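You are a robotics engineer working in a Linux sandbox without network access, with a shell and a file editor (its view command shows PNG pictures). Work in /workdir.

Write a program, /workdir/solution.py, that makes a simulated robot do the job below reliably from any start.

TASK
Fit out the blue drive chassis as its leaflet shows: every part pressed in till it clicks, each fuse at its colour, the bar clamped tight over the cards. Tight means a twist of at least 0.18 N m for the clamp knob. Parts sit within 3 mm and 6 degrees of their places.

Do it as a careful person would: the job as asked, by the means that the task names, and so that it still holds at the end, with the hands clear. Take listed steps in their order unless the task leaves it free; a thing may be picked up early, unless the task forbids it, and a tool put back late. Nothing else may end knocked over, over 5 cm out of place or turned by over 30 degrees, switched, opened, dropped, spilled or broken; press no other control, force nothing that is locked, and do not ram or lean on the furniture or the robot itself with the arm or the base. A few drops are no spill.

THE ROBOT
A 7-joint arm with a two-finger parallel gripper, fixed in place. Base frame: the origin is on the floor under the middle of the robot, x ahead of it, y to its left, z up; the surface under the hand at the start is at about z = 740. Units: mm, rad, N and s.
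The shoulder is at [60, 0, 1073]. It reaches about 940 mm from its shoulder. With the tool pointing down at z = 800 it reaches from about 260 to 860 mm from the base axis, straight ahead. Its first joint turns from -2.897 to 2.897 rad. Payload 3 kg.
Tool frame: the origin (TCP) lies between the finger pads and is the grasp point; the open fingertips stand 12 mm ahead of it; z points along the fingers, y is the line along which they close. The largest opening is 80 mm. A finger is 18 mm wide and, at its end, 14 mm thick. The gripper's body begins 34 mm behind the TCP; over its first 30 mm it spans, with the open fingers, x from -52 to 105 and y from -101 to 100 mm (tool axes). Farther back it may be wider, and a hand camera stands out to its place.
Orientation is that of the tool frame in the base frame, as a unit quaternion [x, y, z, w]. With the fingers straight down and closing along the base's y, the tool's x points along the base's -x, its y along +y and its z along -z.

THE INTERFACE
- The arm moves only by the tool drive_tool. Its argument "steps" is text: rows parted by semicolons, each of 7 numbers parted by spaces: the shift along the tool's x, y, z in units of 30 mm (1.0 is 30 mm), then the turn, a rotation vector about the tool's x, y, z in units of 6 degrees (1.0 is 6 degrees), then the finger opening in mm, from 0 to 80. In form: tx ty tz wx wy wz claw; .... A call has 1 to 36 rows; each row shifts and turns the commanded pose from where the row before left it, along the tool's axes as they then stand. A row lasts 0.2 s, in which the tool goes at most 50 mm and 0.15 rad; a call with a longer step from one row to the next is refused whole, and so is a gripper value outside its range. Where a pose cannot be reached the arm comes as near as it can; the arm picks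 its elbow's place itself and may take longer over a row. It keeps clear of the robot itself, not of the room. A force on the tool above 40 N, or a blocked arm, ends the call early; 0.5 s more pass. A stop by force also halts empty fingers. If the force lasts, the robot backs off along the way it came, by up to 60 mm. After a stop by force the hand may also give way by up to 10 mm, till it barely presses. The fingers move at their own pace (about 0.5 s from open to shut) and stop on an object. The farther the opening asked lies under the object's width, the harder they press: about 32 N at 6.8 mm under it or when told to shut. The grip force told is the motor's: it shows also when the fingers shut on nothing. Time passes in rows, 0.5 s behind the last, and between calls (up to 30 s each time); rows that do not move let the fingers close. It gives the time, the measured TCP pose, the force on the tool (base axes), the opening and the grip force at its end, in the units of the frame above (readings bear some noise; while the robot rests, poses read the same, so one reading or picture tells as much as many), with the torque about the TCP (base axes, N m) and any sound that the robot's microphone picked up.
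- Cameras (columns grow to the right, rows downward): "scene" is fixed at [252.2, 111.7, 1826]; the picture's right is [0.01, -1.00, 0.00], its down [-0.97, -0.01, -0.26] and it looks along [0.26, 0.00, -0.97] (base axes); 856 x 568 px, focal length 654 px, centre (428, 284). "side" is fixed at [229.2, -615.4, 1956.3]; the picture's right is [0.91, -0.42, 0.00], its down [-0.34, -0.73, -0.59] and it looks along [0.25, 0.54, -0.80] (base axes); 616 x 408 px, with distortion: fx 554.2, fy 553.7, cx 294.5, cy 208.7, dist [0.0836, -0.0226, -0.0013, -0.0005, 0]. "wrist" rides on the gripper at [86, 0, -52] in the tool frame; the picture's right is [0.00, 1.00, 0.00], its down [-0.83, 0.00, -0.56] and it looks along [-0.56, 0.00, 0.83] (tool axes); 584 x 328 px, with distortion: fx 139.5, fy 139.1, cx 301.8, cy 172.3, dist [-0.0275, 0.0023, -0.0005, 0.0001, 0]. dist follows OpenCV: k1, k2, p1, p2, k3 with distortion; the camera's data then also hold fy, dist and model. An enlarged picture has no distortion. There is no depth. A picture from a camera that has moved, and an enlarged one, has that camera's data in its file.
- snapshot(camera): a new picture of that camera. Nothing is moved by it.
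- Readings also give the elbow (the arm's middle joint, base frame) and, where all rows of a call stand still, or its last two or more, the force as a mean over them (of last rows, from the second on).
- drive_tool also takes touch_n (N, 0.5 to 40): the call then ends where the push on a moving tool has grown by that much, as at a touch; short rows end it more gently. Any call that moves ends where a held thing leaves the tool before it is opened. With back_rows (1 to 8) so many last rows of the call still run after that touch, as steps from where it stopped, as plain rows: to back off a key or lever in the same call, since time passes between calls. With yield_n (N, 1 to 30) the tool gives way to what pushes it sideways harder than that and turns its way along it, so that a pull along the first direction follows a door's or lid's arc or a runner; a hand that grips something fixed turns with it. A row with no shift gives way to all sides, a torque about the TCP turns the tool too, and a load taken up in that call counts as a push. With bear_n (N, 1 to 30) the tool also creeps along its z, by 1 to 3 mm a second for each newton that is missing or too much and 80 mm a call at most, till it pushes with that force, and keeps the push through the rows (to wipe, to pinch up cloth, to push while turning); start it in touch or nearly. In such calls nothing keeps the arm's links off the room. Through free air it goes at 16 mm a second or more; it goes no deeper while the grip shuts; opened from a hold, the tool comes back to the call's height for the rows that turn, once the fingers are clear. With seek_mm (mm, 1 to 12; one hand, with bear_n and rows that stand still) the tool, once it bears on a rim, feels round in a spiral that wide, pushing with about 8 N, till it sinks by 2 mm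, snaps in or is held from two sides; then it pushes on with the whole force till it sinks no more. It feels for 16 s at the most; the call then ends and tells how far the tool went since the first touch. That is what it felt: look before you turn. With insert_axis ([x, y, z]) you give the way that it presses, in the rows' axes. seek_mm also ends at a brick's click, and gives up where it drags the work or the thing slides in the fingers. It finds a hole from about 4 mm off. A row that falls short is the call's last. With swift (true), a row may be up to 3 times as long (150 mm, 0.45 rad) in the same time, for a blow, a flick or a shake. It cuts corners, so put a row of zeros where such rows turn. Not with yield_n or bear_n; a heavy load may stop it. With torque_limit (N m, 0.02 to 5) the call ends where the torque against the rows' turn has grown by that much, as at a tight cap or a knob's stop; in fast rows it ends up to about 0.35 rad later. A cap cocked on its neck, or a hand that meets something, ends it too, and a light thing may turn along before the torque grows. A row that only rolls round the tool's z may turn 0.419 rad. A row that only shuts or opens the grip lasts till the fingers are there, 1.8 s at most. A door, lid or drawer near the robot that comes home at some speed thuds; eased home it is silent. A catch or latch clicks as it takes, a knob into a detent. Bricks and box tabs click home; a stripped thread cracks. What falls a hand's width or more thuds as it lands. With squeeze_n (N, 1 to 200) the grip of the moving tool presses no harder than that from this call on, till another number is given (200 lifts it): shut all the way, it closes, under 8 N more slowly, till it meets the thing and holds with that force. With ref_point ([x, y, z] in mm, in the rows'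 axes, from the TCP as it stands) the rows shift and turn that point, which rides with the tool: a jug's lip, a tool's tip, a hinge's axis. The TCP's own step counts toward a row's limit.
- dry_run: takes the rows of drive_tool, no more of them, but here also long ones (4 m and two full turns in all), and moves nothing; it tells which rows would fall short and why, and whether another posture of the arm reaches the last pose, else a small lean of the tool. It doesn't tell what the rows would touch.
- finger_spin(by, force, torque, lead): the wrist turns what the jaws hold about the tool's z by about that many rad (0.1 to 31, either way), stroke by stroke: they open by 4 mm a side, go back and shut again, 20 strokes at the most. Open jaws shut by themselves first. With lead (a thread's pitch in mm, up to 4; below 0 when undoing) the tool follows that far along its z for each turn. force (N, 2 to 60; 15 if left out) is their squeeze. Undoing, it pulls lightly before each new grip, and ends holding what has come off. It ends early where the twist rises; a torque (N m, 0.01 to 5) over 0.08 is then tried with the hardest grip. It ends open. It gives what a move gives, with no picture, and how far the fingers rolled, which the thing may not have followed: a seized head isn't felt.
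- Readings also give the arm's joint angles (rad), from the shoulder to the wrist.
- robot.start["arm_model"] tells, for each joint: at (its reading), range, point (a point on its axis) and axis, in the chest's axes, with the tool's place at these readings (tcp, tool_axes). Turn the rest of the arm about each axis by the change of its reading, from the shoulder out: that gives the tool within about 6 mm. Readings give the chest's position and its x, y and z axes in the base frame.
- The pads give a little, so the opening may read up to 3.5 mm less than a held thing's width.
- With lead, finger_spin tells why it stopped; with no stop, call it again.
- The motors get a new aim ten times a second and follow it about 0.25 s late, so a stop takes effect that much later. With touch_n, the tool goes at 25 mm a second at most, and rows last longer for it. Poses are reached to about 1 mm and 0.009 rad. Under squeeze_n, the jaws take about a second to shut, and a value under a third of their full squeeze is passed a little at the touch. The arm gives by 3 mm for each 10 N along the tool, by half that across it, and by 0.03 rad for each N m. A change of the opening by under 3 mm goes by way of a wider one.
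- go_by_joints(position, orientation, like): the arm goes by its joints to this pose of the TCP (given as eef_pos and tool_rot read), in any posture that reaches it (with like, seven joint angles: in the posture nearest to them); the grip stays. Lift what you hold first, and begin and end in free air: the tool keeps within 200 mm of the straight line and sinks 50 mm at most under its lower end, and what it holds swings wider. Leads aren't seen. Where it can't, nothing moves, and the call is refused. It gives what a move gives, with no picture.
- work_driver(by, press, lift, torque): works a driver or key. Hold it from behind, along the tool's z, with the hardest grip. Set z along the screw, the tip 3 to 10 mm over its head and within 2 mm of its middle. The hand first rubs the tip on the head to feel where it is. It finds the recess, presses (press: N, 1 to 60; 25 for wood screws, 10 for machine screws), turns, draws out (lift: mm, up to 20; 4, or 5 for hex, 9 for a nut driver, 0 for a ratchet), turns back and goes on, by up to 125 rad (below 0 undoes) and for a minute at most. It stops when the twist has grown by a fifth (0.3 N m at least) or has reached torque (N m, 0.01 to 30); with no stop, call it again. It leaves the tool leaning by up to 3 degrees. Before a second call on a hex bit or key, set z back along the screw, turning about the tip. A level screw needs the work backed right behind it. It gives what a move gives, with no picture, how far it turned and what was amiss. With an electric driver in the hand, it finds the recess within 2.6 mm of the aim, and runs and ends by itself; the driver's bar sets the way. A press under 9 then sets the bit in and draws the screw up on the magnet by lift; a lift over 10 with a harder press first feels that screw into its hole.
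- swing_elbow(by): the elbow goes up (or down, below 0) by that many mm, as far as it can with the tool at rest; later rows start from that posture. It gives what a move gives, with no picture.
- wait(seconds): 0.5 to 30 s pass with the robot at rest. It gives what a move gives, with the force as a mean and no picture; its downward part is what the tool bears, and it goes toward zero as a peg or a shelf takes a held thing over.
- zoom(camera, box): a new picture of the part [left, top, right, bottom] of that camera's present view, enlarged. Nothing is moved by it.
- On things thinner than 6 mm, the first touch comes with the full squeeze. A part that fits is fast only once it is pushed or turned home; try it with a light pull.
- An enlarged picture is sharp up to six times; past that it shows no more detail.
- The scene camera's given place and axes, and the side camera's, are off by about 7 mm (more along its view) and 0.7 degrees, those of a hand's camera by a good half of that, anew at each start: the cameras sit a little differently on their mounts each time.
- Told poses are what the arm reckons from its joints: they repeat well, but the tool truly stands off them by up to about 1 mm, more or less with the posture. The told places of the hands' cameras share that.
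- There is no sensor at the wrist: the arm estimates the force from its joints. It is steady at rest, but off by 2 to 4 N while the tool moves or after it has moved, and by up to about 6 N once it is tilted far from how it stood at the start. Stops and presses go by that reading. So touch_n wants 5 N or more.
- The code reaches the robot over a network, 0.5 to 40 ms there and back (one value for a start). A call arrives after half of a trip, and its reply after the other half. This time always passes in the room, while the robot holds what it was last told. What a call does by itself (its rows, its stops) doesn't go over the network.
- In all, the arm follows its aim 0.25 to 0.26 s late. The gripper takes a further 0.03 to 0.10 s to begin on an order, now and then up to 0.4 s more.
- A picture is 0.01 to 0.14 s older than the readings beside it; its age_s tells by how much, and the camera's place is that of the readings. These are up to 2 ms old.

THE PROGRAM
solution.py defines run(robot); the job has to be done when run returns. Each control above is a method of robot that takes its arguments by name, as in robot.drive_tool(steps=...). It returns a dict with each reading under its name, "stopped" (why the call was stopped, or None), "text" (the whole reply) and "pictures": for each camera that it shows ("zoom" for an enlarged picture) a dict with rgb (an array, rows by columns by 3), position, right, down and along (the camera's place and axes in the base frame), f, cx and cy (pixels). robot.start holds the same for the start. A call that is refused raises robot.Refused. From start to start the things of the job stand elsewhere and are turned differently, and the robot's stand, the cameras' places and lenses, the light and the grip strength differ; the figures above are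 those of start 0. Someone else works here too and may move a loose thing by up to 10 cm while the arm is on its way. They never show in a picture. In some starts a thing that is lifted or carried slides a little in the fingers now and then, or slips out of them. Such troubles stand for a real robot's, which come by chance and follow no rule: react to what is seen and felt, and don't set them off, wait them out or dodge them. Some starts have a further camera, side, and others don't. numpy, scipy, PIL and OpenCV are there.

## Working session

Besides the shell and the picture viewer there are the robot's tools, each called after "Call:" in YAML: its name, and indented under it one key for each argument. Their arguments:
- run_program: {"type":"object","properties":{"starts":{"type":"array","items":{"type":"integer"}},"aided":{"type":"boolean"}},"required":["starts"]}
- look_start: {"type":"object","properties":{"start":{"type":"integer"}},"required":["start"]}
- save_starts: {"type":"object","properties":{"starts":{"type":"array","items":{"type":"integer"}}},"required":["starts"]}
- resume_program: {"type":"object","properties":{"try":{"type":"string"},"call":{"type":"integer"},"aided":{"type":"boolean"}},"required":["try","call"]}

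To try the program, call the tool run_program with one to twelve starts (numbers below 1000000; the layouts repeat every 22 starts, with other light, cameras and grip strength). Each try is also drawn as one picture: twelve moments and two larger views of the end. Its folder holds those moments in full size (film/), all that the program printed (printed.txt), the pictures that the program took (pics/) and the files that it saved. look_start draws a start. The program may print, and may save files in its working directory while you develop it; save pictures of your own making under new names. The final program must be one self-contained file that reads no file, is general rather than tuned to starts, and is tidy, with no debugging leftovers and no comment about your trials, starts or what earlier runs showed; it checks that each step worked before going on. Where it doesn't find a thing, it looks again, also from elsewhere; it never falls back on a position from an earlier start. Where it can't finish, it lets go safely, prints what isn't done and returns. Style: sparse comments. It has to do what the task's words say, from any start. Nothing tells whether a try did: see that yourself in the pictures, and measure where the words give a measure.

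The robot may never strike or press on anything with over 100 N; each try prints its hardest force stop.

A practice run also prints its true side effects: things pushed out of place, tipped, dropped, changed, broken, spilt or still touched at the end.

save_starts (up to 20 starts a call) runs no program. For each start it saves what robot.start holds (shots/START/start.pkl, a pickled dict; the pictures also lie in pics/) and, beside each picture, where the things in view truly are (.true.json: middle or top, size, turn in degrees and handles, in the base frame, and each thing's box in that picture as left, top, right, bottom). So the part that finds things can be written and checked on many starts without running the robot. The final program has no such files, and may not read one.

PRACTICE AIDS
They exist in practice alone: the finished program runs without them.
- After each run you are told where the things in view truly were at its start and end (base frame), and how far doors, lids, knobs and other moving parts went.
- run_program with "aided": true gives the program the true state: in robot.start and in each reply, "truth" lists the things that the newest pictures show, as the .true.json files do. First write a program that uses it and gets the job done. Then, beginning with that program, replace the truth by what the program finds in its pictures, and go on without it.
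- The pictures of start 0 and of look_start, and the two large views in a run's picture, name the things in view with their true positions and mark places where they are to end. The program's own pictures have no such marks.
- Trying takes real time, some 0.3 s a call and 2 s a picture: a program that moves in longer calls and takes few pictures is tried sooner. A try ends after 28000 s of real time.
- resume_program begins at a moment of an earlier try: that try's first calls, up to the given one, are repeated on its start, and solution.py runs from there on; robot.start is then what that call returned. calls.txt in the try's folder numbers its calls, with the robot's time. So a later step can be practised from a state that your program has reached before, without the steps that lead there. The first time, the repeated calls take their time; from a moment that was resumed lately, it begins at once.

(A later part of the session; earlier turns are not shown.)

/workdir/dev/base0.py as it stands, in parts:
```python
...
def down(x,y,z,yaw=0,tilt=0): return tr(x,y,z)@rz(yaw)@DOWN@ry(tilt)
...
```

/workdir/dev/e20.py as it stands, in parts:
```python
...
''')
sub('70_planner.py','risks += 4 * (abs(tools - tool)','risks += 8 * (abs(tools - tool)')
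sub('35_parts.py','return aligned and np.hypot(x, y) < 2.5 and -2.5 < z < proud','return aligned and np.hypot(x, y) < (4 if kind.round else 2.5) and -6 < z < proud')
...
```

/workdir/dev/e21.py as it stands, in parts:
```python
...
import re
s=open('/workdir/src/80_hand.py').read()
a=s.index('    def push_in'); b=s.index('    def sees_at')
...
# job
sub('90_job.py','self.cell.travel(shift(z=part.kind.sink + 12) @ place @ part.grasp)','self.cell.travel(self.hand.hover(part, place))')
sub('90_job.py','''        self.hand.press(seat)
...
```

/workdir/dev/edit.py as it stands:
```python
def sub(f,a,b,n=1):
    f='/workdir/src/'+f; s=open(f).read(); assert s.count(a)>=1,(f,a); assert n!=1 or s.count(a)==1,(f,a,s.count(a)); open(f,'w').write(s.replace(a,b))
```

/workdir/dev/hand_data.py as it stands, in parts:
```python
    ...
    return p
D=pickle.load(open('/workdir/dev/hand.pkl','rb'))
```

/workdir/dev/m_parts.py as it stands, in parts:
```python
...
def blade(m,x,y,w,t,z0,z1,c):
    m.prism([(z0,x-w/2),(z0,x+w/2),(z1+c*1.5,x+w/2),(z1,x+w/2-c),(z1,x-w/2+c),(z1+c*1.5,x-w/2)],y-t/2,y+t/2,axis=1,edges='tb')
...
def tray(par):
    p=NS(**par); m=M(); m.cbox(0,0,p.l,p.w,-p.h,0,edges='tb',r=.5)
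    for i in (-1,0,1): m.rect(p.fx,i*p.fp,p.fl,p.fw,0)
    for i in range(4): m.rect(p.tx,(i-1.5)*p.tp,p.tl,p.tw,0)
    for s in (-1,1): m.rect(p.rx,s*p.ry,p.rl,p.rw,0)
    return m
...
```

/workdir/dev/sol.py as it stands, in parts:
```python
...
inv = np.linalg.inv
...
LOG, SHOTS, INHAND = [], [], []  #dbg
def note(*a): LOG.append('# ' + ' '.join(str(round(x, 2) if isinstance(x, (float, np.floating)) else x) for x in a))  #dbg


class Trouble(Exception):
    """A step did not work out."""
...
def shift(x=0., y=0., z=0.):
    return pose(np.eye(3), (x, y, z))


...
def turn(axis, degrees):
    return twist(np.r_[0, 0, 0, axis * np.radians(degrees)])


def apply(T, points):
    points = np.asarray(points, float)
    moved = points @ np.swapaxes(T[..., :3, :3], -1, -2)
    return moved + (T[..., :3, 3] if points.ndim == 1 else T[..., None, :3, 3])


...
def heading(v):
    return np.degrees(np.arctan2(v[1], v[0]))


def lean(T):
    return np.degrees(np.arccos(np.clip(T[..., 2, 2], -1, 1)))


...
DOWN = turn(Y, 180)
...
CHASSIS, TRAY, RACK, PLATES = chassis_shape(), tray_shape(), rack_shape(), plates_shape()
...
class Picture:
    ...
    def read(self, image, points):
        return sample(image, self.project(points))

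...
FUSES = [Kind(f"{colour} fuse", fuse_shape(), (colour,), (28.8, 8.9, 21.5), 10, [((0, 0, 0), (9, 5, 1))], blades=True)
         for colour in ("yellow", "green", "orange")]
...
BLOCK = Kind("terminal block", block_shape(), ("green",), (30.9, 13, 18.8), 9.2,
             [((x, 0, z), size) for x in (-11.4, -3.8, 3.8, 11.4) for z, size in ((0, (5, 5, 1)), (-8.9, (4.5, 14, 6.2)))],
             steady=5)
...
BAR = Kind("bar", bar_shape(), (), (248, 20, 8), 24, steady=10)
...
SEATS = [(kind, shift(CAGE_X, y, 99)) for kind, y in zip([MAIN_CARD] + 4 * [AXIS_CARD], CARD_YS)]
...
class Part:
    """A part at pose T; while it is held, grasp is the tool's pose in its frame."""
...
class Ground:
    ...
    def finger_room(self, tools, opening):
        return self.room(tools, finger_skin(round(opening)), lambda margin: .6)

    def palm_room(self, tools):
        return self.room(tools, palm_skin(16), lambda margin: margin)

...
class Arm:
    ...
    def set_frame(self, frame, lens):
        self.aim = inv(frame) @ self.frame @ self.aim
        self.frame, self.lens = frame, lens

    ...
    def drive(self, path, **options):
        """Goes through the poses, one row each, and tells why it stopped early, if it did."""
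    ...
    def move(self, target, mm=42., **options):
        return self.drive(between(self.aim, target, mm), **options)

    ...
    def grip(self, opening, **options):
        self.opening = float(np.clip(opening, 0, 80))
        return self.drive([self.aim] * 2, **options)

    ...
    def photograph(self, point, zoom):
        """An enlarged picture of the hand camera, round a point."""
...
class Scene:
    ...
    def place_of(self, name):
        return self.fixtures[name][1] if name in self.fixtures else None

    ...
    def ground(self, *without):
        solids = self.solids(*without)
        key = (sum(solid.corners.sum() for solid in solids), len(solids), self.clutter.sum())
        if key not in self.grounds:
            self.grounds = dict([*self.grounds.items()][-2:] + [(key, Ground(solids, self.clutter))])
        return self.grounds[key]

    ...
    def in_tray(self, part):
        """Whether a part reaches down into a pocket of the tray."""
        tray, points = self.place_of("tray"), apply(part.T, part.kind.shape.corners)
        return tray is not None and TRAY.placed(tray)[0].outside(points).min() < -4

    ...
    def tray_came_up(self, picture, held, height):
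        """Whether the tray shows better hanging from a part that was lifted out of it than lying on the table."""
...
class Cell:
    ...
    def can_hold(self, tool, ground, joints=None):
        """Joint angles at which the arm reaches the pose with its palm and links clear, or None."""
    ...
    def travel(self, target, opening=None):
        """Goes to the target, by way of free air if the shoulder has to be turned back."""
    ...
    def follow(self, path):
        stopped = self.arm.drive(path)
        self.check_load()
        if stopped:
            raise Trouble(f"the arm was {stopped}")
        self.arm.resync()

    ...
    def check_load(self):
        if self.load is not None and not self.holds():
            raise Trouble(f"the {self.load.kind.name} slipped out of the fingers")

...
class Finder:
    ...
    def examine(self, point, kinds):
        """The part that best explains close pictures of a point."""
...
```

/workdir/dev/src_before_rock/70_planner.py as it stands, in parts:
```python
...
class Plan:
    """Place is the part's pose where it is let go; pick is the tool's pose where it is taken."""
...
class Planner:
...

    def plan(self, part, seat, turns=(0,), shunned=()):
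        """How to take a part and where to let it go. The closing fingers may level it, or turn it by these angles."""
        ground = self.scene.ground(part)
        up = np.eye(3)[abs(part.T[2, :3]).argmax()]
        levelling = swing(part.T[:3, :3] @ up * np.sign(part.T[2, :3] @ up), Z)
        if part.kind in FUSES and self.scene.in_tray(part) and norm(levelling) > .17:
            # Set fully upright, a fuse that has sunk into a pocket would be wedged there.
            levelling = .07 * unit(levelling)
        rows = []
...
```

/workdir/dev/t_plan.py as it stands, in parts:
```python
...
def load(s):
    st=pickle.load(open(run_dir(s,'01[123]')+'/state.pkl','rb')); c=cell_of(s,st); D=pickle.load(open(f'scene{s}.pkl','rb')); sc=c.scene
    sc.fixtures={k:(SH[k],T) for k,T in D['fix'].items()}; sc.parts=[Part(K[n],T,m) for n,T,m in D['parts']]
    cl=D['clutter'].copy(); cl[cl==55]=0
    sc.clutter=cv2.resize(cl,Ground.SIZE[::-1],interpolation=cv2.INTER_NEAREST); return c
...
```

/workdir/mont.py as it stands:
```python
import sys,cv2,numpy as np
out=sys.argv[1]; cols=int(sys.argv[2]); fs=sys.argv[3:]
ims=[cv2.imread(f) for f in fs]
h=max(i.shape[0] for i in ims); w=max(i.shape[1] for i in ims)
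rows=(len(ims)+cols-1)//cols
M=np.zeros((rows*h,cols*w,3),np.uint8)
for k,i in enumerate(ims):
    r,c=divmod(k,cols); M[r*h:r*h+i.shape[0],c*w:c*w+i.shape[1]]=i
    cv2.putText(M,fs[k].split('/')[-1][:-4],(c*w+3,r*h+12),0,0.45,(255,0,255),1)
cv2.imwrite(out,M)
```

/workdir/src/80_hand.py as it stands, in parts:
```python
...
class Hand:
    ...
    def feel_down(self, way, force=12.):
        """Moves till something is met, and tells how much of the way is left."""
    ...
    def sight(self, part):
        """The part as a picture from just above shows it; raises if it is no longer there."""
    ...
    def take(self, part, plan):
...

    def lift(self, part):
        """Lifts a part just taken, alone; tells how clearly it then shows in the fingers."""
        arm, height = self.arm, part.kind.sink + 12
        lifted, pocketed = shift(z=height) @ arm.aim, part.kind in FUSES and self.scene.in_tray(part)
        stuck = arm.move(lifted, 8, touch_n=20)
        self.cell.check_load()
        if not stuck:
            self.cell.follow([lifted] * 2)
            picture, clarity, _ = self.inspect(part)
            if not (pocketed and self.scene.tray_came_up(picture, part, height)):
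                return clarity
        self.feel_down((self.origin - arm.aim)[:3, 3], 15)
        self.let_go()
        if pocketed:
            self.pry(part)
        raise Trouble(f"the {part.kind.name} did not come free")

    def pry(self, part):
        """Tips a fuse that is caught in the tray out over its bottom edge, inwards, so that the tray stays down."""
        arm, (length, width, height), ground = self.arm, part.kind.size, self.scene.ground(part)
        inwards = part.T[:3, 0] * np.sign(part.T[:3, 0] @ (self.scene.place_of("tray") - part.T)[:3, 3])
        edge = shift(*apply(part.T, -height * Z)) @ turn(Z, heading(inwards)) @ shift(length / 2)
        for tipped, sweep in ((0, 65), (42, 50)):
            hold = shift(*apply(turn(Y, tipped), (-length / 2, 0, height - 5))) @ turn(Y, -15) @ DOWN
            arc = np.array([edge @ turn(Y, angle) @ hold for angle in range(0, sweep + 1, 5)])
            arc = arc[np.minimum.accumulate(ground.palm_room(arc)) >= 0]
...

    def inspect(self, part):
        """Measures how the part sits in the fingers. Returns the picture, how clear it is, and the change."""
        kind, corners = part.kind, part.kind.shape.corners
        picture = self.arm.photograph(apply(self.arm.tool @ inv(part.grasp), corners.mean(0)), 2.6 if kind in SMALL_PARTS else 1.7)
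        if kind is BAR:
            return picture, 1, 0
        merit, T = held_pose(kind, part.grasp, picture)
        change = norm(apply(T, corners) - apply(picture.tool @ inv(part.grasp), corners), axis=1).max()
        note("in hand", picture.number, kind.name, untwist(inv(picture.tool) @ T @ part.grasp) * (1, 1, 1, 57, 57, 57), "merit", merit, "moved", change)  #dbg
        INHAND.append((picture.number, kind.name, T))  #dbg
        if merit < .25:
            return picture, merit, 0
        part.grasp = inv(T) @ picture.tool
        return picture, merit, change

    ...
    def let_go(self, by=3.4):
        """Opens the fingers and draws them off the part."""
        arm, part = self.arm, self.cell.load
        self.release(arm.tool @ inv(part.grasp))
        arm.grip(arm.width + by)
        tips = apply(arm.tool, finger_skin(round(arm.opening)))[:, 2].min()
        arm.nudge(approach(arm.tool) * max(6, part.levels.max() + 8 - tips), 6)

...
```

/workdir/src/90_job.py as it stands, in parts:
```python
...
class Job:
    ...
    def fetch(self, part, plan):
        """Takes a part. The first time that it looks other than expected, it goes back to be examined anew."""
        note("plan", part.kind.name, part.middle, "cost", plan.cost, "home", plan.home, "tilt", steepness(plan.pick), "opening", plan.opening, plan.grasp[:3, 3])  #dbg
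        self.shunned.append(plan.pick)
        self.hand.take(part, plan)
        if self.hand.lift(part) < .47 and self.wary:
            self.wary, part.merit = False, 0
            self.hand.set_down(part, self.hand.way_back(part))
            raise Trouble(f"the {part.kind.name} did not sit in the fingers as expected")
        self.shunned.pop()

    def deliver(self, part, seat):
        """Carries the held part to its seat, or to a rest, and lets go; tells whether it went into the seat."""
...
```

View /workdir/pics/a.png

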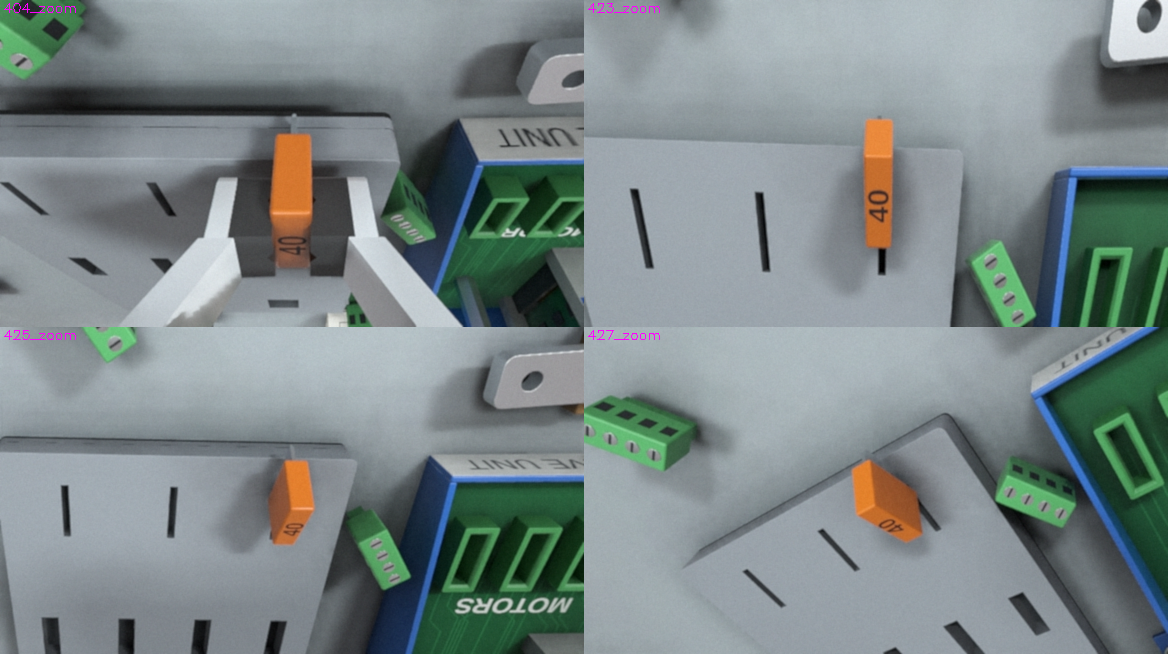

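```bash
cd /workdir; python3 - <<'EOF'
import sys; sys.path.insert(0,'/workdir/dev')
from edit import sub
p='/workdir/src/80_hand.py'; s=open(p).read()
a=s.index('    def lift(self, part):'); b=s.index('    def inspect(self, part):')
s=s[:a]+'''    def lift(self, part):
        """Lifts a part just taken and tells how clearly it shows in the fingers; None if it is caught, and was let go."""
        arm, height = self.arm, part.kind.sink + 12
        lifted = shift(z=height + (self.origin - arm.tool)[2, 3]) @ arm.aim
        stuck = arm.move(lifted, 8, touch_n=20)
        self.cell.check_load()
        if not stuck:
            self.cell.follow([lifted] * 2)
            picture, clarity, _ = self.inspect(part)
            if not (self.scene.in_tray(part) and self.scene.tray_came_up(picture, part, height)):
                return clarity
        arm.move(shift(z=4) @ self.origin, 8)
        self.feel_down(-4 * Z, 15)
        self.let_go()
        return None

    def lever(self, part):
        """Draws a part, held by its ends, out of the tray by leaning over the fingertip that stands on the tray."""
        arm, (length, _, height) = self.arm, part.kind.size
        inwards = part.T[:3, 0] * np.sign(part.T[:3, 0] @ (self.scene.place_of("tray") - part.T)[:3, 3])
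        fulcrum = shift(*apply(part.T, -(height + 2) * Z)) @ turn(Z, heading(inwards)) @ shift(length / 2 + 11)
        arc = np.array([fulcrum @ turn(Y, angle) @ inv(fulcrum) @ arm.aim for angle in range(0, 33, 2)])
        self.cell.follow([*arc[np.minimum.accumulate(self.scene.ground().palm_room(arc)) >= 0]])

'''+s[b:]
open(p,'w').write(s)
sub('90_job.py','''        if self.hand.lift(part) < .47 and self.wary:''','''        clarity = self.hand.lift(part)
        if clarity is None and part.kind in FUSES and self.scene.in_tray(part):
            self.hand.take(part, self.planner.by_ends(part))
            self.hand.lever(part)
            clarity = self.hand.lift(part)
        if clarity is None:
            raise Trouble(f"the {part.kind.name} did not come free")
        if clarity < .47 and self.wary:''')
sub('70_planner.py','''    def plan(self, part, seat, turns''','''    def by_ends(self, part):
        """How to take an upright part by its ends, with the fingertips at its foot."""
        (length, _, height), ground = part.kind.size, self.scene.ground(part)
        for yaw in (90, -90):
            grasp = shift(z=12.5 - height) @ turn(Z, yaw) @ DOWN
            pick = part.T @ grasp
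            if ground.finger_room(shift(z=2) @ pick[None], length + 8)[0] >= 0 and self.cell.can_hold(pick, ground) is not None:
                return Plan(0, 0, part.T, False, grasp, pick, length, length + 8)
        raise Trouble(f"there was no room to take the {part.kind.name} by its ends")

    def plan(self, part, seat, turns''')
EOF
cat > dev/x_rock.py <<'EOF'


def run(robot):
    st = pickle.load(open('/workdir/runs/024_start61/state.pkl', 'rb'))
    now = robot.start
    robot.start = pickle.load(open('/workdir/shots/17/start.pkl', 'rb'))
    job = Job(robot); arm, sc = job.arm, job.scene
    arm.reading = now; arm.aim = arm.tool; arm.opening = 0
    arm.mount = st['mount']
    arm.set_frame(st['frame'], st['lens'])
    sc.clutter[:] = 0
    sc.fixtures['tray'] = (TRAY, shift(-27, -262.6, -.3))
    sc.parts = [Part(k, T, 1, True) for k, T in SEATS[:7]]
    part = Part(FUSES[2], shift(-122.5, -218.3, 28.94 + 10.75) @ turn(Z, -.5))
    sc.parts.append(part)
    part.grasp = inv(part.T) @ arm.tool
    job.cell.load, job.hand.origin = part, arm.tool
    try:
        note("clarity", job.hand.lift(part))
        job.hand.take(part, job.planner.by_ends(part))
        job.hand.lever(part)
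        note("clarity", job.hand.lift(part))
        note("delivered", job.deliver(part, SEATS[7][1]), arm.snapped)
    except Exception: traceback.print_exc()
    print("\n".join(l[:130] for l in LOG))
EOF
./build.sh dev dev/x_rock.py
```

```text
2543 solution.py
```

Call:
resume_program:
  try: "024_start61"
  call: 360

```text
start 61: the program ran to its end; ended at 578 s after 54 calls; force stops 0; side effects: gp guide was pushed out of place; gp driver was pushed out of place; picture: runs/028_start61/film.png
truly, at the start (base frame, mm): retaining bar middle [564.0, 55.0, 756.0], turned -86.0 degrees; main card middle [623.0, 345.0, 788.0], turned -88.0 degrees; axis card middle [620.0, 402.0, 788.0], turned -88.0 degrees; axis card middle [625.0, 282.0, 788.0], turned -88.0 degrees; axis card middle [622.0, 372.0, 788.0], turned -88.0 degrees; axis card middle [624.0, 312.0, 788.0], turned -88.0 degrees; yellow fuse middle [610.0, -190.0, 763.0], turned -90.0 degrees; green fuse middle [553.0, -317.0, 744.0], turned -155.0 degrees; orange fuse middle [586.0, -145.0, 764.0], turned 90.0 degrees; relay middle [426.0, -217.0, 758.0], turned -103.0 degrees; relay middle [843.0, -228.0, 754.0], turned -94.0 degrees; terminal block middle [648.0, -95.0, 754.0], turned -56.0 degrees; terminal block middle [807.0, -92.0, 754.0], turned -163.0 degrees; terminal block middle [547.0, -217.0, 754.0], turned 124.0 degrees; terminal block middle [479.0, 67.0, 754.0], turned -136.0 degrees; clamp knob middle [747.0, 300.0, 748.0], turned 79.0 degrees
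truly, at the end (base frame, mm): retaining bar middle [564.0, 55.0, 756.0], turned -86.0 degrees; main card middle [750.0, 139.0, 798.0], turned -90.0 degrees; axis card middle [751.0, 41.0, 797.0], turned -90.0 degrees; axis card middle [750.0, 73.0, 797.0], turned -90.0 degrees; axis card middle [750.0, 8.0, 798.0], turned -90.0 degrees; axis card middle [750.0, 105.0, 798.0], turned -90.0 degrees; yellow fuse middle [653.0, 200.0, 770.0], turned 90.0 degrees; green fuse middle [653.0, 173.0, 770.0], turned 90.0 degrees; orange fuse middle [679.0, -246.0, 768.0], turned -85.0 degrees; relay middle [422.0, -196.0, 758.0], turned -41.0 degrees; relay middle [843.0, -228.0, 754.0], turned -94.0 degrees; terminal block middle [648.0, -95.0, 754.0], turned -56.0 degrees; terminal block middle [807.0, -92.0, 754.0], turned -163.0 degrees; terminal block middle [479.0, 67.0, 754.0], turned -136.0 degrees; clamp knob middle [747.0, 300.0, 748.0], turned 79.0 degrees; clamp knob middle [478.0, 182.0, 748.0], turned -85.0 degrees
 0.17 0.79] F [1.0, 0.8, 0.8] Tz -0.25 w 28.5 38.4 q [-0.11,
561.6 [ -23.83 -322.58   44.09] tilt [-1.37  0.49] yaw -90.5 err [ 0.17 -0.03  7.29] F [0.6, 1.4, -0.1] Tz -0.09 w 28.5 37.6 q [-0
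562.7 [ -23.53 -322.28   44.09] tilt [-1.45  0.4 ] yaw -90.2 err [0.47 0.27 7.29] F [0.0, 2.0, 0.2] Tz -0.16 w 28.5 37.6 q [-0.113
563.8 [ -24.23 -322.18   44.09] tilt [-1.54  0.  ] yaw -90.4 err [-0.23  0.37  7.29] F [-1.4, 1.0, -0.4] Tz -0.09 w 28.5 38.0 q [-
# missed pocket 2.5
564.5 [ -24.43 -322.48   49.38] tilt [-1.86 -0.16] yaw -90.2 err [-0.44  0.07 -0.47] F [-0.5, 2.1, -2.4] Tz -0.11 w 28.5 37.9 q [-
565.2 [ -23.93 -315.58   50.29] tilt [-1.7 -0. ] yaw -90.2 err [ 0.01 -0.6   0.43] F [0.2, 0.3, 0.9] Tz -0.08 w 28.5 37.6 q [-0.09
565.9 [ -24.13 -314.58   50.19] tilt [-1.7   0.16] yaw -90.2 err [-0.22  0.05  0.59] F [-0.6, 0.0, 0.1] Tz -0.04 w 28.5 38.4 q [-0
566.6 [ -24.13 -314.68   50.09] tilt [-1.7   0.16] yaw -90.2 err [-0.4   0.2   0.69] F [-0.2, 0.3, 0.1] Tz -0.07 w 28.5 37.8 q [-0
567.9 [ -23.32 -315.38   44.39] tilt [-1.37  0.16] yaw -90.4 err [ 0.41 -0.5   7.79] F [0.8, 0.7, -0.5] Tz -0.27 w 28.5 38.0 q [-0
569.0 [ -23.02 -315.48   43.69] tilt [-1.45  0.24] yaw -90.2 err [ 0.71 -0.6   7.09] F [0.1, 0.5, -0.2] Tz -0.2 w 28.5 37.8 q [-0.
570.1 [ -23.42 -315.08   43.69] tilt [-1.37  0.32] yaw -90.2 err [ 0.31 -0.2   7.09] F [-0.6, 1.3, 1.1] Tz -0.26 w 28.5 38.1 q [-0
# missed pocket -5
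570.8 [ -24.33 -314.98   49.29] tilt [-1.62  0.08] yaw -90.2 err [-0.6  -0.1  -0.57] F [-1.4, 0.1, -2.6] Tz -0.3 w 28.5 38.4 q [-0
571.5 [ -24.04 -324.58   50.19] tilt [-1.13  0.24] yaw -90.4 err [-0.1   0.4   0.33] F [0.4, 1.0, 0.1] Tz -0.24 w 28.5 37.6 q [-0.
572.2 [ -24.04 -324.98   50.29] tilt [-1.7   0.16] yaw -90.0 err [-0.16  0.25  0.63] F [1.1, 0.6, 1.3] Tz -0.2 w 28.5 37.9 q [-0.1
573.4 [ -23.83 -325.08   44.89] tilt [-1.29  0.24] yaw -90.2 err [0.05 0.15 8.03] F [1.1, -0.1, 0.2] Tz -0.33 w 28.5 38.4 q [-0.12
574.5 [ -23.33 -324.98   44.29] tilt [-1.37  0.32] yaw -90.4 err [0.55 0.25 7.43] F [1.1, 1.2, -0.2] Tz -0.19 w 28.5 37.6 q [-0.11
575.5 [ -23.83 -324.68   44.19] tilt [-1.61  0.41] yaw -90.5 err [0.05 0.55 7.33] F [-1.2, 2.1, 4.2] Tz -0.06 w 28.5 37.8 q [-0.11
# missed pocket 5
576.6 [ -23.73 -325.68   44.29] tilt [-1.94 -0.08] yaw -90.0 err [ 0.15 -0.45  0.1 ] F [-0.2, 0.9, 0.9] Tz -0.04 w 40.2 0.1 q [-0.
577.9 [ -24.56 -325.28   64.98] tilt [-1.94 -0.08] yaw -90.0 err [-0.65 -0.05 -0.44] F [-1.2, 1.1, 0.4] Tz -0.21 w 40.2 0.0 q [-0.
# delivered False False
```

```bash
cd /workdir; cat runs/028_start61/printed.txt | cut -c1-135 | head -60; python3 mont.py pics/a.png 3 runs/028_start61/pics/*zoom.png
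```

```text
514.5 [-122.77 -217.8    58.14] tilt [ 0.32 -4.9 ] yaw -0.5 err [-0.53  0.8  -0.4 ] F [-0.5, 2.2, -4.3] Tz -0.26 w 8.2 38.2 q [-0.
515.4 [-122.47 -217.9    58.34] tilt [ 0.21 -5.24] yaw -0.4 err [-0.23  0.7  -0.2 ] F [-0.9, 1.0, -4.0] Tz -0.26 w 8.2 38.0 q [-0.
# in hand 0 orange fuse [ 0.01 -0.07 -0.06 -0.14 -0.85  0.  ] merit 0.75 moved 0.46
# tray 0.68 0.18
517.6 [-122.64 -217.7    40.64] tilt [-0.02 -5.59] yaw -0.5 err [-0.41  0.9   0.1 ] F [-2.0, 1.7, -2.1] Tz -0.17 w 8.2 37.9 q [-0.
518.3 [-122.43 -218.3    37.04] tilt [-0.02 -5.59] yaw -0.4 err [-0.2  0.3  0.5] F [1.0, 2.3, -1.4] Tz -0.16 w 8.2 37.6 q [-0.176,
519.2 [-122.13 -218.5    36.24] tilt [-0.14 -5.13] yaw -0.5 err [ 0.1  0.1 -0.3] F [-0.3, 1.2, 0.8] Tz -0.18 w 11.3 0.1 q [-0.168,
520.7 [-122.77 -218.2    60.94] tilt [-0.14 -5.13] yaw -0.5 err [-0.54  0.36 -0.72] F [-0.4, 0.7, 0.7] Tz -0.25 w 11.3 0.0 q [-0.1
# clarity None
521.6 [-122.9  -218.4    81.24] tilt [-0.14 -5.13] yaw -0.5 err [-0.67  0.16 -0.42] F [1.1, 1.1, -0.4] Tz -0.3 w 11.3 0.1 q [-0.14
525.5 [-123.98 -217.5    70.04] tilt [-0.17 -1.06] yaw 89.1 err [-0.83  0.57 -0.28] F [0.6, 1.4, -0.3] Tz -0.06 w 37.4 0.1 q [-0.4
# sight 1 orange fuse [ 1.15  0.66 -0.11  0.41  0.24 -0.84] 96 0.92
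526.3 [-121.56 -217.9    56.25] tilt [ 0.31 -1.06] yaw 88.3 err [ 0.47 -0.55  0.  ] F [0.1, 0.7, -1.0] Tz -0.11 w 37.4 0.1 q [-0.4
528.0 [-122.02 -217.1    30.94] tilt [ 0.23 -1.14] yaw 88.3 err [-0.56  0.26 -0.21] F [0.7, 0.8, -0.4] Tz -0.13 w 37.4 0.0 q [-0.4
529.1 [-121.92 -217.1    30.94] tilt [ 0.23 -1.14] yaw 88.3 err [-0.46  0.26 -0.21] F [0.8, 0.4, -0.5] Tz -0.11 w 28.5 38.1 q [-0.
533.0 [-109.94 -217.61   44.46] tilt [ 0.76 27.98] yaw 88.6 err [ 0.14 -0.15  2.45] F [-3.9, 1.4, 6.6] Tz -0.07 w 28.9 38.1 q [-0.
533.9 [-110.25 -217.51   49.66] tilt [ 0.75 29.9 ] yaw 88.4 err [-0.22  0.   -1.69] F [1.4, 3.3, -0.1] Tz -0.11 w 28.9 38.4 q [-0.
534.8 [-110.15 -217.51   49.36] tilt [ 0.78 30.24] yaw 88.4 err [-0.12  0.   -1.99] F [-1.1, 1.9, -0.8] Tz -0.02 w 28.9 38.0 q [-0
# in hand 2 orange fuse [ 0.09 -0.05  6.17  0.02  0.61  0.  ] merit 0.37 moved 6.22
# tray 0.24 0.32
# clarity 0.37
# deliver 9.22 False [ -24.  -319.6   38.7] 0.0 0.53
544.6 [ -24.24 -320.18   56.29] tilt [-0.89  1.62] yaw -90.0 err [-0.29 -0.3  -1.38] F [0.3, -0.1, 2.4] Tz -0.05 w 28.5 37.6 q [-0
545.6 [ -24.14 -320.08   55.99] tilt [-0.89  1.45] yaw -90.0 err [-0.09 -0.1  -1.2 ] F [0.1, 0.1, 0.1] Tz -0.08 w 28.5 37.9 q [-0.
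# in hand 3 orange fuse [ 0.17 -0.02  2.18  0.12  1.17 -0.08] merit 0.57 moved 2.36
# tray [-2.99 -0.17  0.02 -0.   -0.    0.01] 0.05
546.9 [ -23.83 -320.78   49.99] tilt [-0.65  1.7 ] yaw -89.9 err [ 0.22 -0.8   0.13] F [0.8, -0.9, 2.7] Tz -0.07 w 28.5 38.2 q [-0
547.6 [ -24.63 -320.18   48.58] tilt [-1.94  0.4 ] yaw -89.9 err [-0.7  -0.19 -1.27] F [-0.2, -0.2, 0.9] Tz -0.12 w 28.5 38.3 q [-
548.3 [ -23.93 -319.78   49.19] tilt [-1.78 -0.24] yaw -90.2 err [-0.41  0.09 -1.43] F [0.7, 0.3, 0.3] Tz -0.15 w 28.5 37.7 q [-0.
549.6 [ -23.93 -320.38   44.19] tilt [-1.78 -0.24] yaw -90.4 err [-0.41 -0.51  6.37] F [0.3, 0.3, -1.0] Tz -0.17 w 28.5 37.9 q [-0
550.7 [ -23.62 -319.68   43.69] tilt [-1.7  -0.01] yaw -89.9 err [-0.1   0.19  5.87] F [0.0, 1.5, -1.1] Tz -0.2 w 28.5 38.1 q [-0.
551.8 [ -23.42 -319.58   43.19] tilt [-1.7  -0.01] yaw -89.9 err [0.1  0.29 5.37] F [0.9, 0.8, -0.6] Tz -0.19 w 28.5 37.8 q [-0.11
# missed pocket 0
552.6 [ -24.43 -319.58   49.59] tilt [-1.62 -0.41] yaw -90.2 err [-0.91  0.29 -0.27] F [-0.8, 1.9, -2.4] Tz -0.19 w 28.5 38.4 q [-
553.3 [ -24.23 -318.18   50.79] tilt [-1.54 -0.  ] yaw -90.2 err [-0.3  -0.7   0.93] F [-1.2, 1.0, -1.3] Tz -0.03 w 28.5 37.8 q [-
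554.0 [ -24.33 -317.18   49.79] tilt [-1.54  0.16] yaw -90.2 err [-0.6  -0.07  0.49] F [-0.1, 0.6, -0.7] Tz -0.09 w 28.5 37.8 q [-
554.7 [ -24.23 -317.28   49.69] tilt [-1.54  0.16] yaw -90.2 err [-0.8   0.05  0.35] F [-0.1, 1.3, -0.4] Tz -0.08 w 28.5 37.8 q [-
556.0 [ -23.32 -317.78   44.29] tilt [-1.29  0.24] yaw -90.2 err [ 0.11 -0.45  7.75] F [-0.3, 1.1, 0.1] Tz -0.08 w 28.5 38.9 q [-0
557.1 [ -23.12 -317.08   43.09] tilt [-1.7   0.32] yaw -90.2 err [0.31 0.25 6.55] F [-0.5, 2.9, 1.6] Tz -0.09 w 28.5 38.0 q [-0.10
558.3 [ -23.32 -317.08   42.99] tilt [-1.54  0.48] yaw -90.2 err [0.11 0.25 6.45] F [-1.5, 1.1, 1.3] Tz -0.08 w 28.5 38.1 q [-0.10
# missed pocket -2.5
559.0 [ -23.93 -316.98   48.69] tilt [-1.7   0.16] yaw -90.2 err [-0.5   0.35 -1.17] F [-0.1, 1.9, -1.3] Tz -0.22 w 28.5 37.8 q [-
559.7 [ -23.84 -322.38   50.29] tilt [-1.37  0.16] yaw -90.4 err [0.1  0.1  0.43] F [0.7, 1.5, -0.3] Tz -0.26 w 28.5 38.0 q [-0.11
560.4 [ -23.84 -322.38   50.39] tilt [-1.62  0.24] yaw -90.2 err [0.16 0.17 0.79] F [1.0, 0.8, 0.8] Tz -0.25 w 28.5 38.4 q [-0.11,
561.6 [ -23.83 -322.58   44.09] tilt [-1.37  0.49] yaw -90.5 err [ 0.17 -0.03  7.29] F [0.6, 1.4, -0.1] Tz -0.09 w 28.5 37.6 q [-0
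562.7 [ -23.53 -322.28   44.09] tilt [-1.45  0.4 ] yaw -90.2 err [0.47 0.27 7.29] F [0.0, 2.0, 0.2] Tz -0.16 w 28.5 37.6 q [-0.113
563.8 [ -24.23 -322.18   44.09] tilt [-1.54  0.  ] yaw -90.4 err [-0.23  0.37  7.29] F [-1.4, 1.0, -0.4] Tz -0.09 w 28.5 38.0 q [-
# missed pocket 2.5
564.5 [ -24.43 -322.48   49.38] tilt [-1.86 -0.16] yaw -90.2 err [-0.44  0.07 -0.47] F [-0.5, 2.1, -2.4] Tz -0.11 w 28.5 37.9 q [-
565.2 [ -23.93 -315.58   50.29] tilt [-1.7 -0. ] yaw -90.2 err [ 0.01 -0.6   0.43] F [0.2, 0.3, 0.9] Tz -0.08 w 28.5 37.6 q [-0.09
565.9 [ -24.13 -314.58   50.19] tilt [-1.7   0.16] yaw -90.2 err [-0.22  0.05  0.59] F [-0.6, 0.0, 0.1] Tz -0.04 w 28.5 38.4 q [-0
566.6 [ -24.13 -314.68   50.09] tilt [-1.7   0.16] yaw -90.2 err [-0.4   0.2   0.69] F [-0.2, 0.3, 0.1] Tz -0.07 w 28.5 37.8 q [-0
567.9 [ -23.32 -315.38   44.39] tilt [-1.37  0.16] yaw -90.4 err [ 0.41 -0.5   7.79] F [0.8, 0.7, -0.5] Tz -0.27 w 28.5 38.0 q [-0
569.0 [ -23.02 -315.48   43.69] tilt [-1.45  0.24] yaw -90.2 err [ 0.71 -0.6   7.09] F [0.1, 0.5, -0.2] Tz -0.2 w 28.5 37.8 q [-0.
570.1 [ -23.42 -315.08   43.69] tilt [-1.37  0.32] yaw -90.2 err [ 0.31 -0.2   7.09] F [-0.6, 1.3, 1.1] Tz -0.26 w 28.5 38.1 q [-0
# missed pocket -5
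570.8 [ -24.33 -314.98   49.29] tilt [-1.62  0.08] yaw -90.2 err [-0.6  -0.1  -0.57] F [-1.4, 0.1, -2.6] Tz -0.3 w 28.5 38.4 q [-0
571.5 [ -24.04 -324.58   50.19] tilt [-1.13  0.24] yaw -90.4 err [-0.1   0.4   0.33] F [0.4, 1.0, 0.1] Tz -0.24 w 28.5 37.6 q [-0.
572.2 [ -24.04 -324.98   50.29] tilt [-1.7   0.16] yaw -90.0 err [-0.16  0.25  0.63] F [1.1, 0.6, 1.3] Tz -0.2 w 28.5 37.9 q [-0.1
573.4 [ -23.83 -325.08   44.89] tilt [-1.29  0.24] yaw -90.2 err [0.05 0.15 8.03] F [1.1, -0.1, 0.2] Tz -0.33 w 28.5 38.4 q [-0.12
```

View /workdir/pics/a.png

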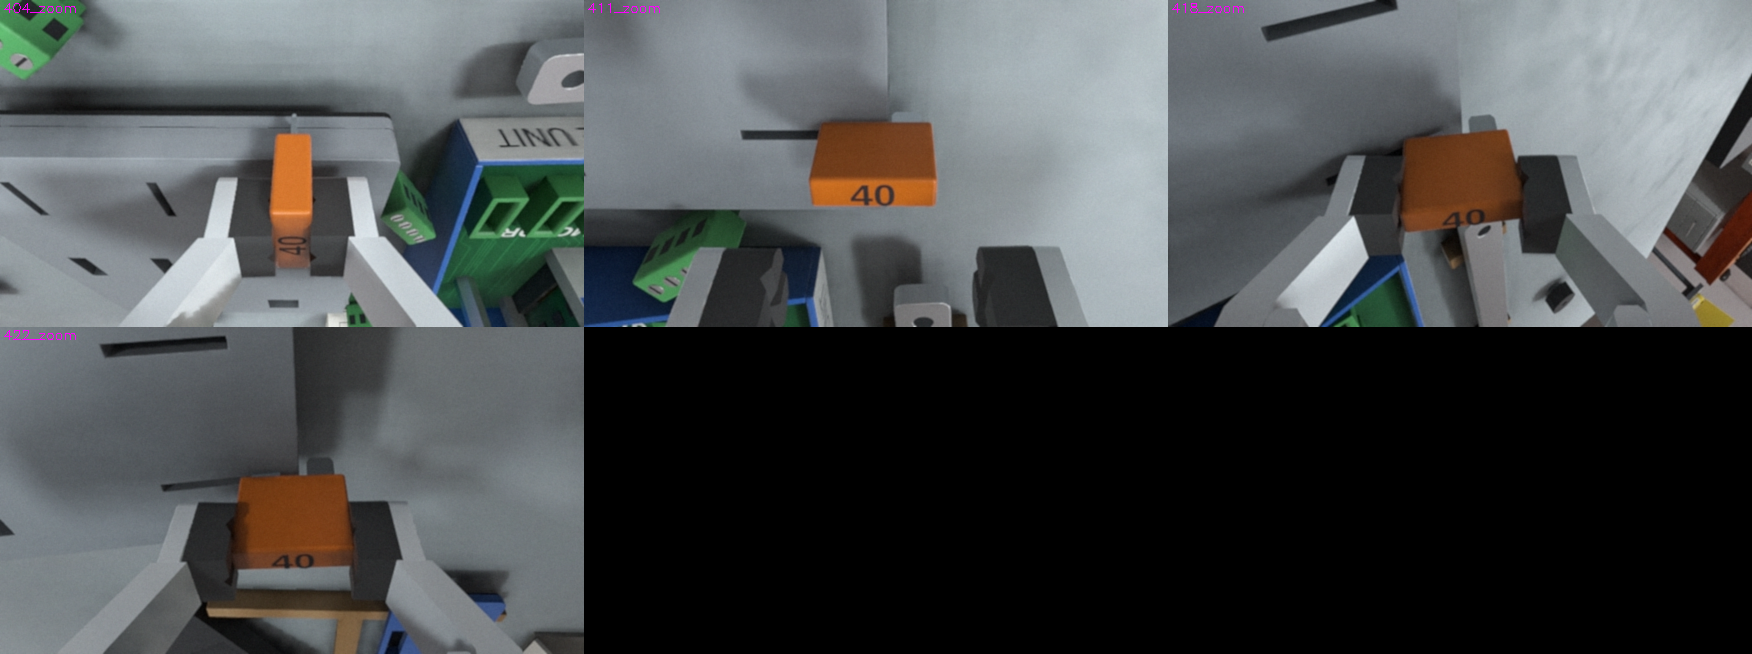

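View /workdir/runs/028_start61/film.png

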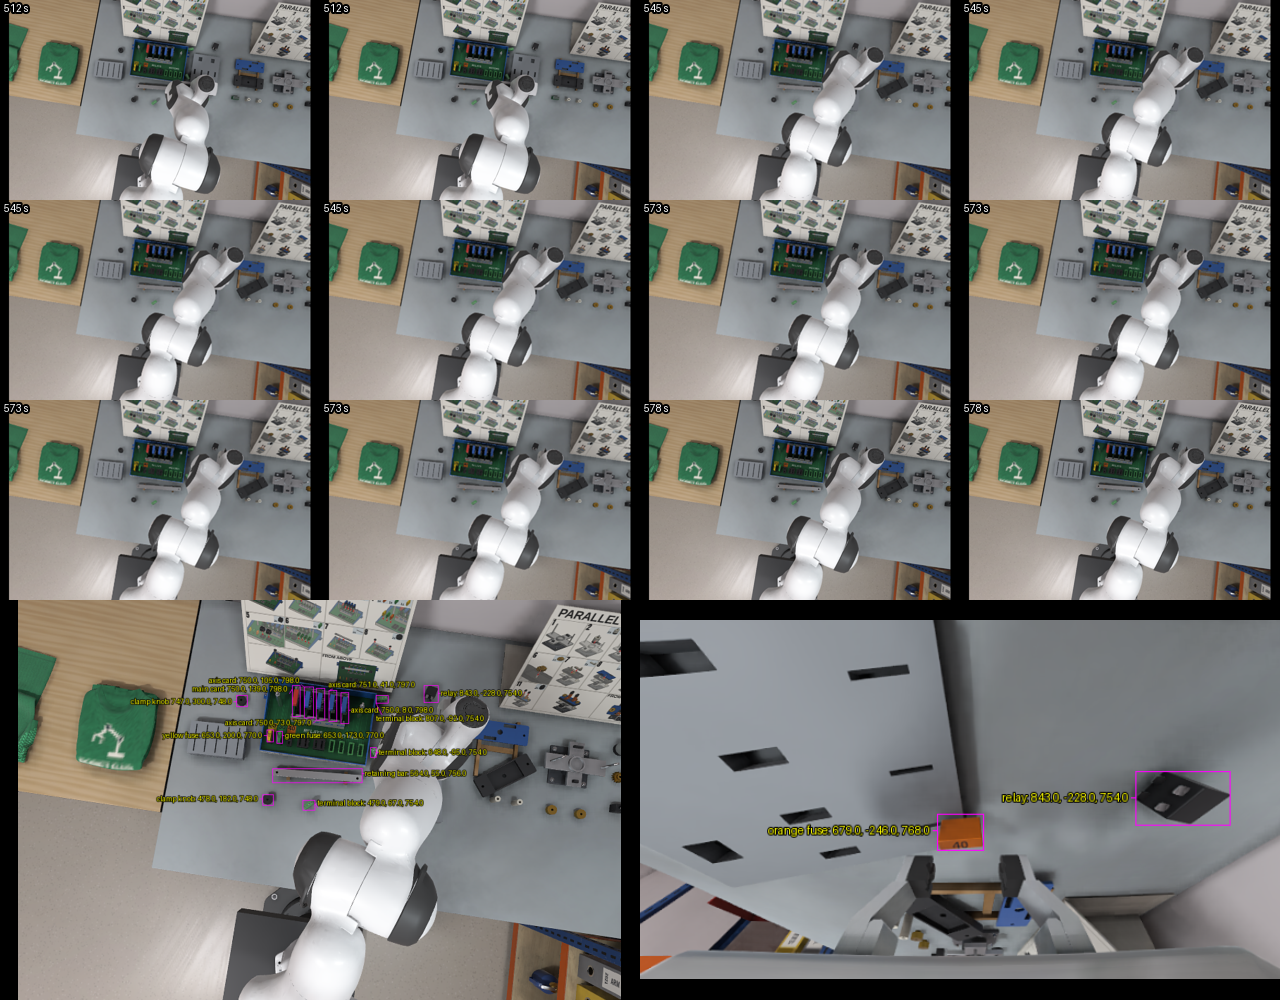

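```bash
cd /workdir; python3 - <<'EOF'
import sys; sys.path.insert(0,'/workdir/dev')
from edit import sub
p='/workdir/src/80_hand.py'; s=open(p).read()
a=s.index('    def lift(self, part):'); b=s.index('    def inspect(self, part):')
s=s[:a]+'''    def lift(self, part):
        """Lifts a part just taken, alone; tells how clearly it then shows in the fingers."""
        arm, height = self.arm, part.kind.sink + 12
        lifted, pocketed = shift(z=height) @ arm.aim, self.scene.in_tray(part)
        stuck = arm.move(lifted, 8, touch_n=20)
        self.cell.check_load()
        if not stuck:
            self.cell.follow([lifted] * 2)
            picture, clarity, _ = self.inspect(part)
            if not (pocketed and self.scene.tray_came_up(picture, part, height)):
                return clarity
        self.feel_down((self.origin - arm.aim)[:3, 3], 15)
        self.let_go()
        if pocketed and part.kind in FUSES and lean(part.T) < 10:
            self.tip_out(part)
        raise Trouble(f"the {part.kind.name} did not come free")

    def tip_out(self, part):
        """Tips a fuse that is caught in the tray over its bottom edge; inwards, so that the tray stays down.

        The first stroke holds it by its ends, the second by a top corner and the opposite blade.
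        """
        arm, (length, _, height), ground = self.arm, part.kind.size, self.scene.ground(part)
        part.T = self.sight(part)
        inwards = part.T[:3, 0] * np.sign(part.T[:3, 0] @ (self.scene.place_of("tray") - part.T)[:3, 3])
        edge = shift(*apply(part.T, -height * Z)) @ turn(Z, heading(inwards)) @ shift(length / 2)
        for tcp, slant, sweep, opening in (((-14.4, 0, 22.5), 0, 30, 37), ((-11.6, 0, 19.2), -20, 42, 50)):
            arcs = [np.array([edge @ turn(Y, angle) @ shift(*tcp) @ turn(Y, slant) @ turn(Z, yaw) @ DOWN
                              for angle in range(0, sweep + 1, 3)]) for yaw in (90, -90)]
            note([(ground.palm_room(arc), ground.finger_room(arc[:1], opening)) for arc in arcs])  #dbg
            arc = max(arcs, key=lambda arc: ground.palm_room(arc).min())
            if min(ground.palm_room(arc).min(), ground.finger_room(arc[:1], opening)[0]) < 0:
                break
            self.cell.travel(shift(z=30) @ arc[0], opening)
            if self.feel_down(-30 * Z) < 3:
                arm.grip(0)
                arm.drive([*arc[1:], arc[-1]])
                arm.photograph(part.middle, 2.6)  #dbg
                arm.grip(opening)
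            arm.move(arm.aim @ shift(z=-25), 8)
        part.merit = 0

'''+s[b:]
open(p,'w').write(s)
sub('90_job.py','''        clarity = self.hand.lift(part)
        if clarity is None and part.kind in FUSES and self.scene.in_tray(part):
            self.hand.take(part, self.planner.by_ends(part))
            self.hand.lever(part)
            clarity = self.hand.lift(part)
        if clarity is None:
            raise Trouble(f"the {part.kind.name} did not come free")
        if clarity < .47 and self.wary:''','''        if self.hand.lift(part) < .47 and self.wary:''')
p='/workdir/src/70_planner.py'; s=open(p).read()
a=s.index('    def by_ends('); b=s.index('    def plan(self, part, seat, turns')
open(p,'w').write(s[:a]+s[b:])
EOF
cat > dev/x_rock.py <<'EOF'


def run(robot):
    st = pickle.load(open('/workdir/runs/024_start61/state.pkl', 'rb'))
    now = robot.start
    robot.start = pickle.load(open('/workdir/shots/17/start.pkl', 'rb'))
    job = Job(robot); arm, sc = job.arm, job.scene
    arm.reading = now; arm.aim = arm.tool; arm.opening = 0
    arm.mount = st['mount']
    arm.set_frame(st['frame'], st['lens'])
    sc.clutter[:] = 0
    sc.fixtures['tray'] = (TRAY, shift(-27, -262.6, -.3))
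    sc.parts = [Part(k, T, 1, True) for k, T in SEATS[:7]]
    sc.parts += [Part(BLOCK, shift(-162, -292, 28) @ turn(Z, 34), 1), Part(BAR, shift(-145, -20, 20) @ turn(Z, 94), 1), Part(BLOCK, shift(-61, -170, 28) @ turn(Z, 34), 1)]
    part = Part(FUSES[2], shift(-122.5, -218.3, 28.94 + 10.75) @ turn(Z, -.5))
    sc.parts.append(part)
    part.grasp = inv(part.T) @ arm.tool
    job.cell.load, job.hand.origin = part, arm.tool
    try:
        note("clarity", job.hand.lift(part))
    except Trouble as t: print(t)
    sc.parts.remove(part)
    p = job.finder.examine(part.middle + (10, 0, 0), [part.kind])
    note(p.middle, p.T[2, :3], lean(p.T), p.merit)
    print("\n".join(l[:130] for l in LOG))
EOF
./build.sh dev dev/x_rock.py
```

```text
2544 solution.py
```

Call:
resume_program:
  try: "024_start61"
  call: 360

```text
start 61: the program ran to its end; ended at 554 s after 29 calls; force stops 0; side effects: none; picture: runs/029_start61/film.png
truly, at the start (base frame, mm): retaining bar middle [564.0, 55.0, 756.0], turned -86.0 degrees; main card middle [623.0, 345.0, 788.0], turned -88.0 degrees; axis card middle [620.0, 402.0, 788.0], turned -88.0 degrees; axis card middle [625.0, 282.0, 788.0], turned -88.0 degrees; axis card middle [622.0, 372.0, 788.0], turned -88.0 degrees; axis card middle [624.0, 312.0, 788.0], turned -88.0 degrees; yellow fuse middle [610.0, -190.0, 763.0], turned -90.0 degrees; green fuse middle [553.0, -317.0, 744.0], turned -155.0 degrees; orange fuse middle [586.0, -145.0, 764.0], turned 90.0 degrees; relay middle [426.0, -217.0, 758.0], turned -103.0 degrees; relay middle [843.0, -228.0, 754.0], turned -94.0 degrees; terminal block middle [648.0, -95.0, 754.0], turned -56.0 degrees; terminal block middle [807.0, -92.0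, 754.0], turned -163.0 degrees; terminal block middle [547.0, -217.0, 754.0], turned 124.0 degrees; terminal block middle [479.0, 67.0, 754.0], turned -136.0 degrees; clamp knob middle [747.0, 300.0, 748.0], turned 79.0 degrees
truly, at the end (base frame, mm): retaining bar middle [564.0, 55.0, 756.0], turned -86.0 degrees; main card middle [750.0, 139.0, 798.0], turned -90.0 degrees; axis card middle [751.0, 41.0, 797.0], turned -90.0 degrees; axis card middle [750.0, 73.0, 797.0], turned -90.0 degrees; axis card middle [750.0, 8.0, 798.0], turned -90.0 degrees; axis card middle [750.0, 105.0, 798.0], turned -90.0 degrees; yellow fuse middle [653.0, 200.0, 770.0], turned 90.0 degrees; green fuse middle [653.0, 173.0, 770.0], turned 90.0 degrees; orange fuse middle [595.0, -142.0, 769.0], turned 89.0 degrees; relay middle [426.0, -217.0, 758.0], turned -103.0 degrees; relay middle [843.0, -228.0, 754.0], turned -94.0 degrees; terminal block middle [648.0, -95.0, 754.0], turned -56.0 degrees; terminal block middle [807.0, -92.0, 754.0], turned -163.0 degrees; terminal block middle [547.0, -217.0, 754.0], turned 124.0 degrees; terminal block middle [479.0, 67.0, 754.0], turned -136.0 degrees; clamp knob middle [747.0, 300.0, 748.0], turned 79.0 degrees
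18.4    81.84] tilt [ 0.21 -5.13] yaw -0.4 err [ 0.03  0.31 -0.25] F [0.5, 0.8, 0.0] Tz -0.25 w 11.3 0.0 q [-0.15
525.4 [-122.39 -219.4    70.84] tilt [ 0.   -0.25] yaw 89.0 err [-0.16 -1.08 -0.57] F [0.8, 2.0, -0.8] Tz 0.01 w 37.4 0.1 q [-0.44
527.3 [-122.74 -218.6    40.84] tilt [ 0.   -0.25] yaw 89.0 err [-0.46  0.1  -0.37] F [-0.2, 0.7, 0.1] Tz -0.07 w 37.4 0.0 q [-0.4
528.4 [-122.44 -218.6    40.94] tilt [ 0.   -0.25] yaw 89.0 err [-0.16  0.1  -0.27] F [0.2, 0.2, -0.3] Tz -0.12 w 28.1 37.6 q [-0.
531.1 [-109.35 -218.21   45.06] tilt [ 0.32 29.16] yaw 89.1 err [-0.3   0.31 -0.54] F [-0.4, 3.1, -0.5] Tz 0.27 w 28.9 38.2 q [-0.
532.3 [-109.15 -218.31   45.16] tilt [ 0.24 29.75] yaw 89.1 err [-0.1   0.21 -0.44] F [0.2, 1.7, -0.2] Tz 0.08 w 37.1 0.1 q [-0.32
533.6 [ -96.48 -218.52   67.28] tilt [ 0.24 29.75] yaw 89.1 err [0.07 0.19 0.03] F [0.4, 1.3, -0.3] Tz -0.14 w 37.1 0.1 q [-0.321,
# [(array([12, 12, 12, 12, 12, 12, 12, 12, 12, 12, 12, 12, 12, 12, 12]), array([12])), (array([12, 12, 12, 12, 12, 12, 12, 12, 12,
534.3 [ -96.71 -218.52   86.28] tilt [ 0.24 29.75] yaw 89.1 err [-0.16  0.19 -0.97] F [-0.6, 1.5, -1.3] Tz -0.14 w 37.1 0.1 q [-0.
537.0 [-119.38 -218.5    67.65] tilt [ -0.25 -19.87] yaw 89.0 err [ 0.04 -0.14 -0.47] F [0.0, 1.8, -0.1] Tz -0.26 w 49.9 0.1 q [-0
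538.9 [-119.64 -219.     38.45] tilt [ -0.41 -19.87] yaw 89.0 err [-0.23 -0.59  0.5 ] F [-0.6, 1.0, 1.0] Tz -0.26 w 49.9 0.1 q [-0
540.5 [-119.34 -218.8    38.95] tilt [ -0.41 -19.87] yaw 89.0 err [ 0.07 -0.39  1.  ] F [-0.3, 1.1, 4.2] Tz -0.3 w 35.1 37.5 q [-0
544.0 [-104.55 -218.81   46.27] tilt [-0.   21.76] yaw 89.2 err [-0.95 -0.21  5.33] F [-7.2, 1.3, 13.8] Tz -0.14 w 28.1 32.6 q [-0
546.0 [-104.85 -218.71   46.47] tilt [ 0.03 21.6 ] yaw 89.0 err [-1.25 -0.11  5.53] F [-1.1, 0.6, -0.3] Tz -0.06 w 49.9 0.0 q [-0.
547.3 [ -93.68 -218.62   64.09] tilt [-0.  21.6] yaw 89.2 err [ 0.56  0.12 -0.04] F [-1.4, 1.1, -0.6] Tz -0.17 w 49.9 0.1 q [-0.25
549.1 [-104.72 -131.32  206.28] tilt [-0.24 -0.17] yaw 90.0 err [-0.28  0.07 -0.15] F [-0.9, 2.7, 0.6] Tz -0.26 w 80.0 0.0 q [-0.2
550.8 [-111.96 -256.02  169.66] tilt [-0.24 -0.17] yaw 89.8 err [-0.44 -0.35 -0.42] F [-0.2, 1.5, -0.3] Tz -0.23 w 80.0 0.1 q [-0.
553.6 [-160.6  -175.68  169.99] tilt [-0.08 -0.23] yaw 29.9 err [ 0.38 -0.05 -0.08] F [-0.7, 1.1, -1.3] Tz -0.08 w 80.0 0.1 q [-0.
# examine [-112.42 -218.3    29.66] [('orange fuse', np.float64(0.89), np.float64(0.27))] [4, 6, 5]
# [-111.63 -216.38   33.2 ] [ 0.44 -0.01  0.9 ] 26.27 0.89
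```

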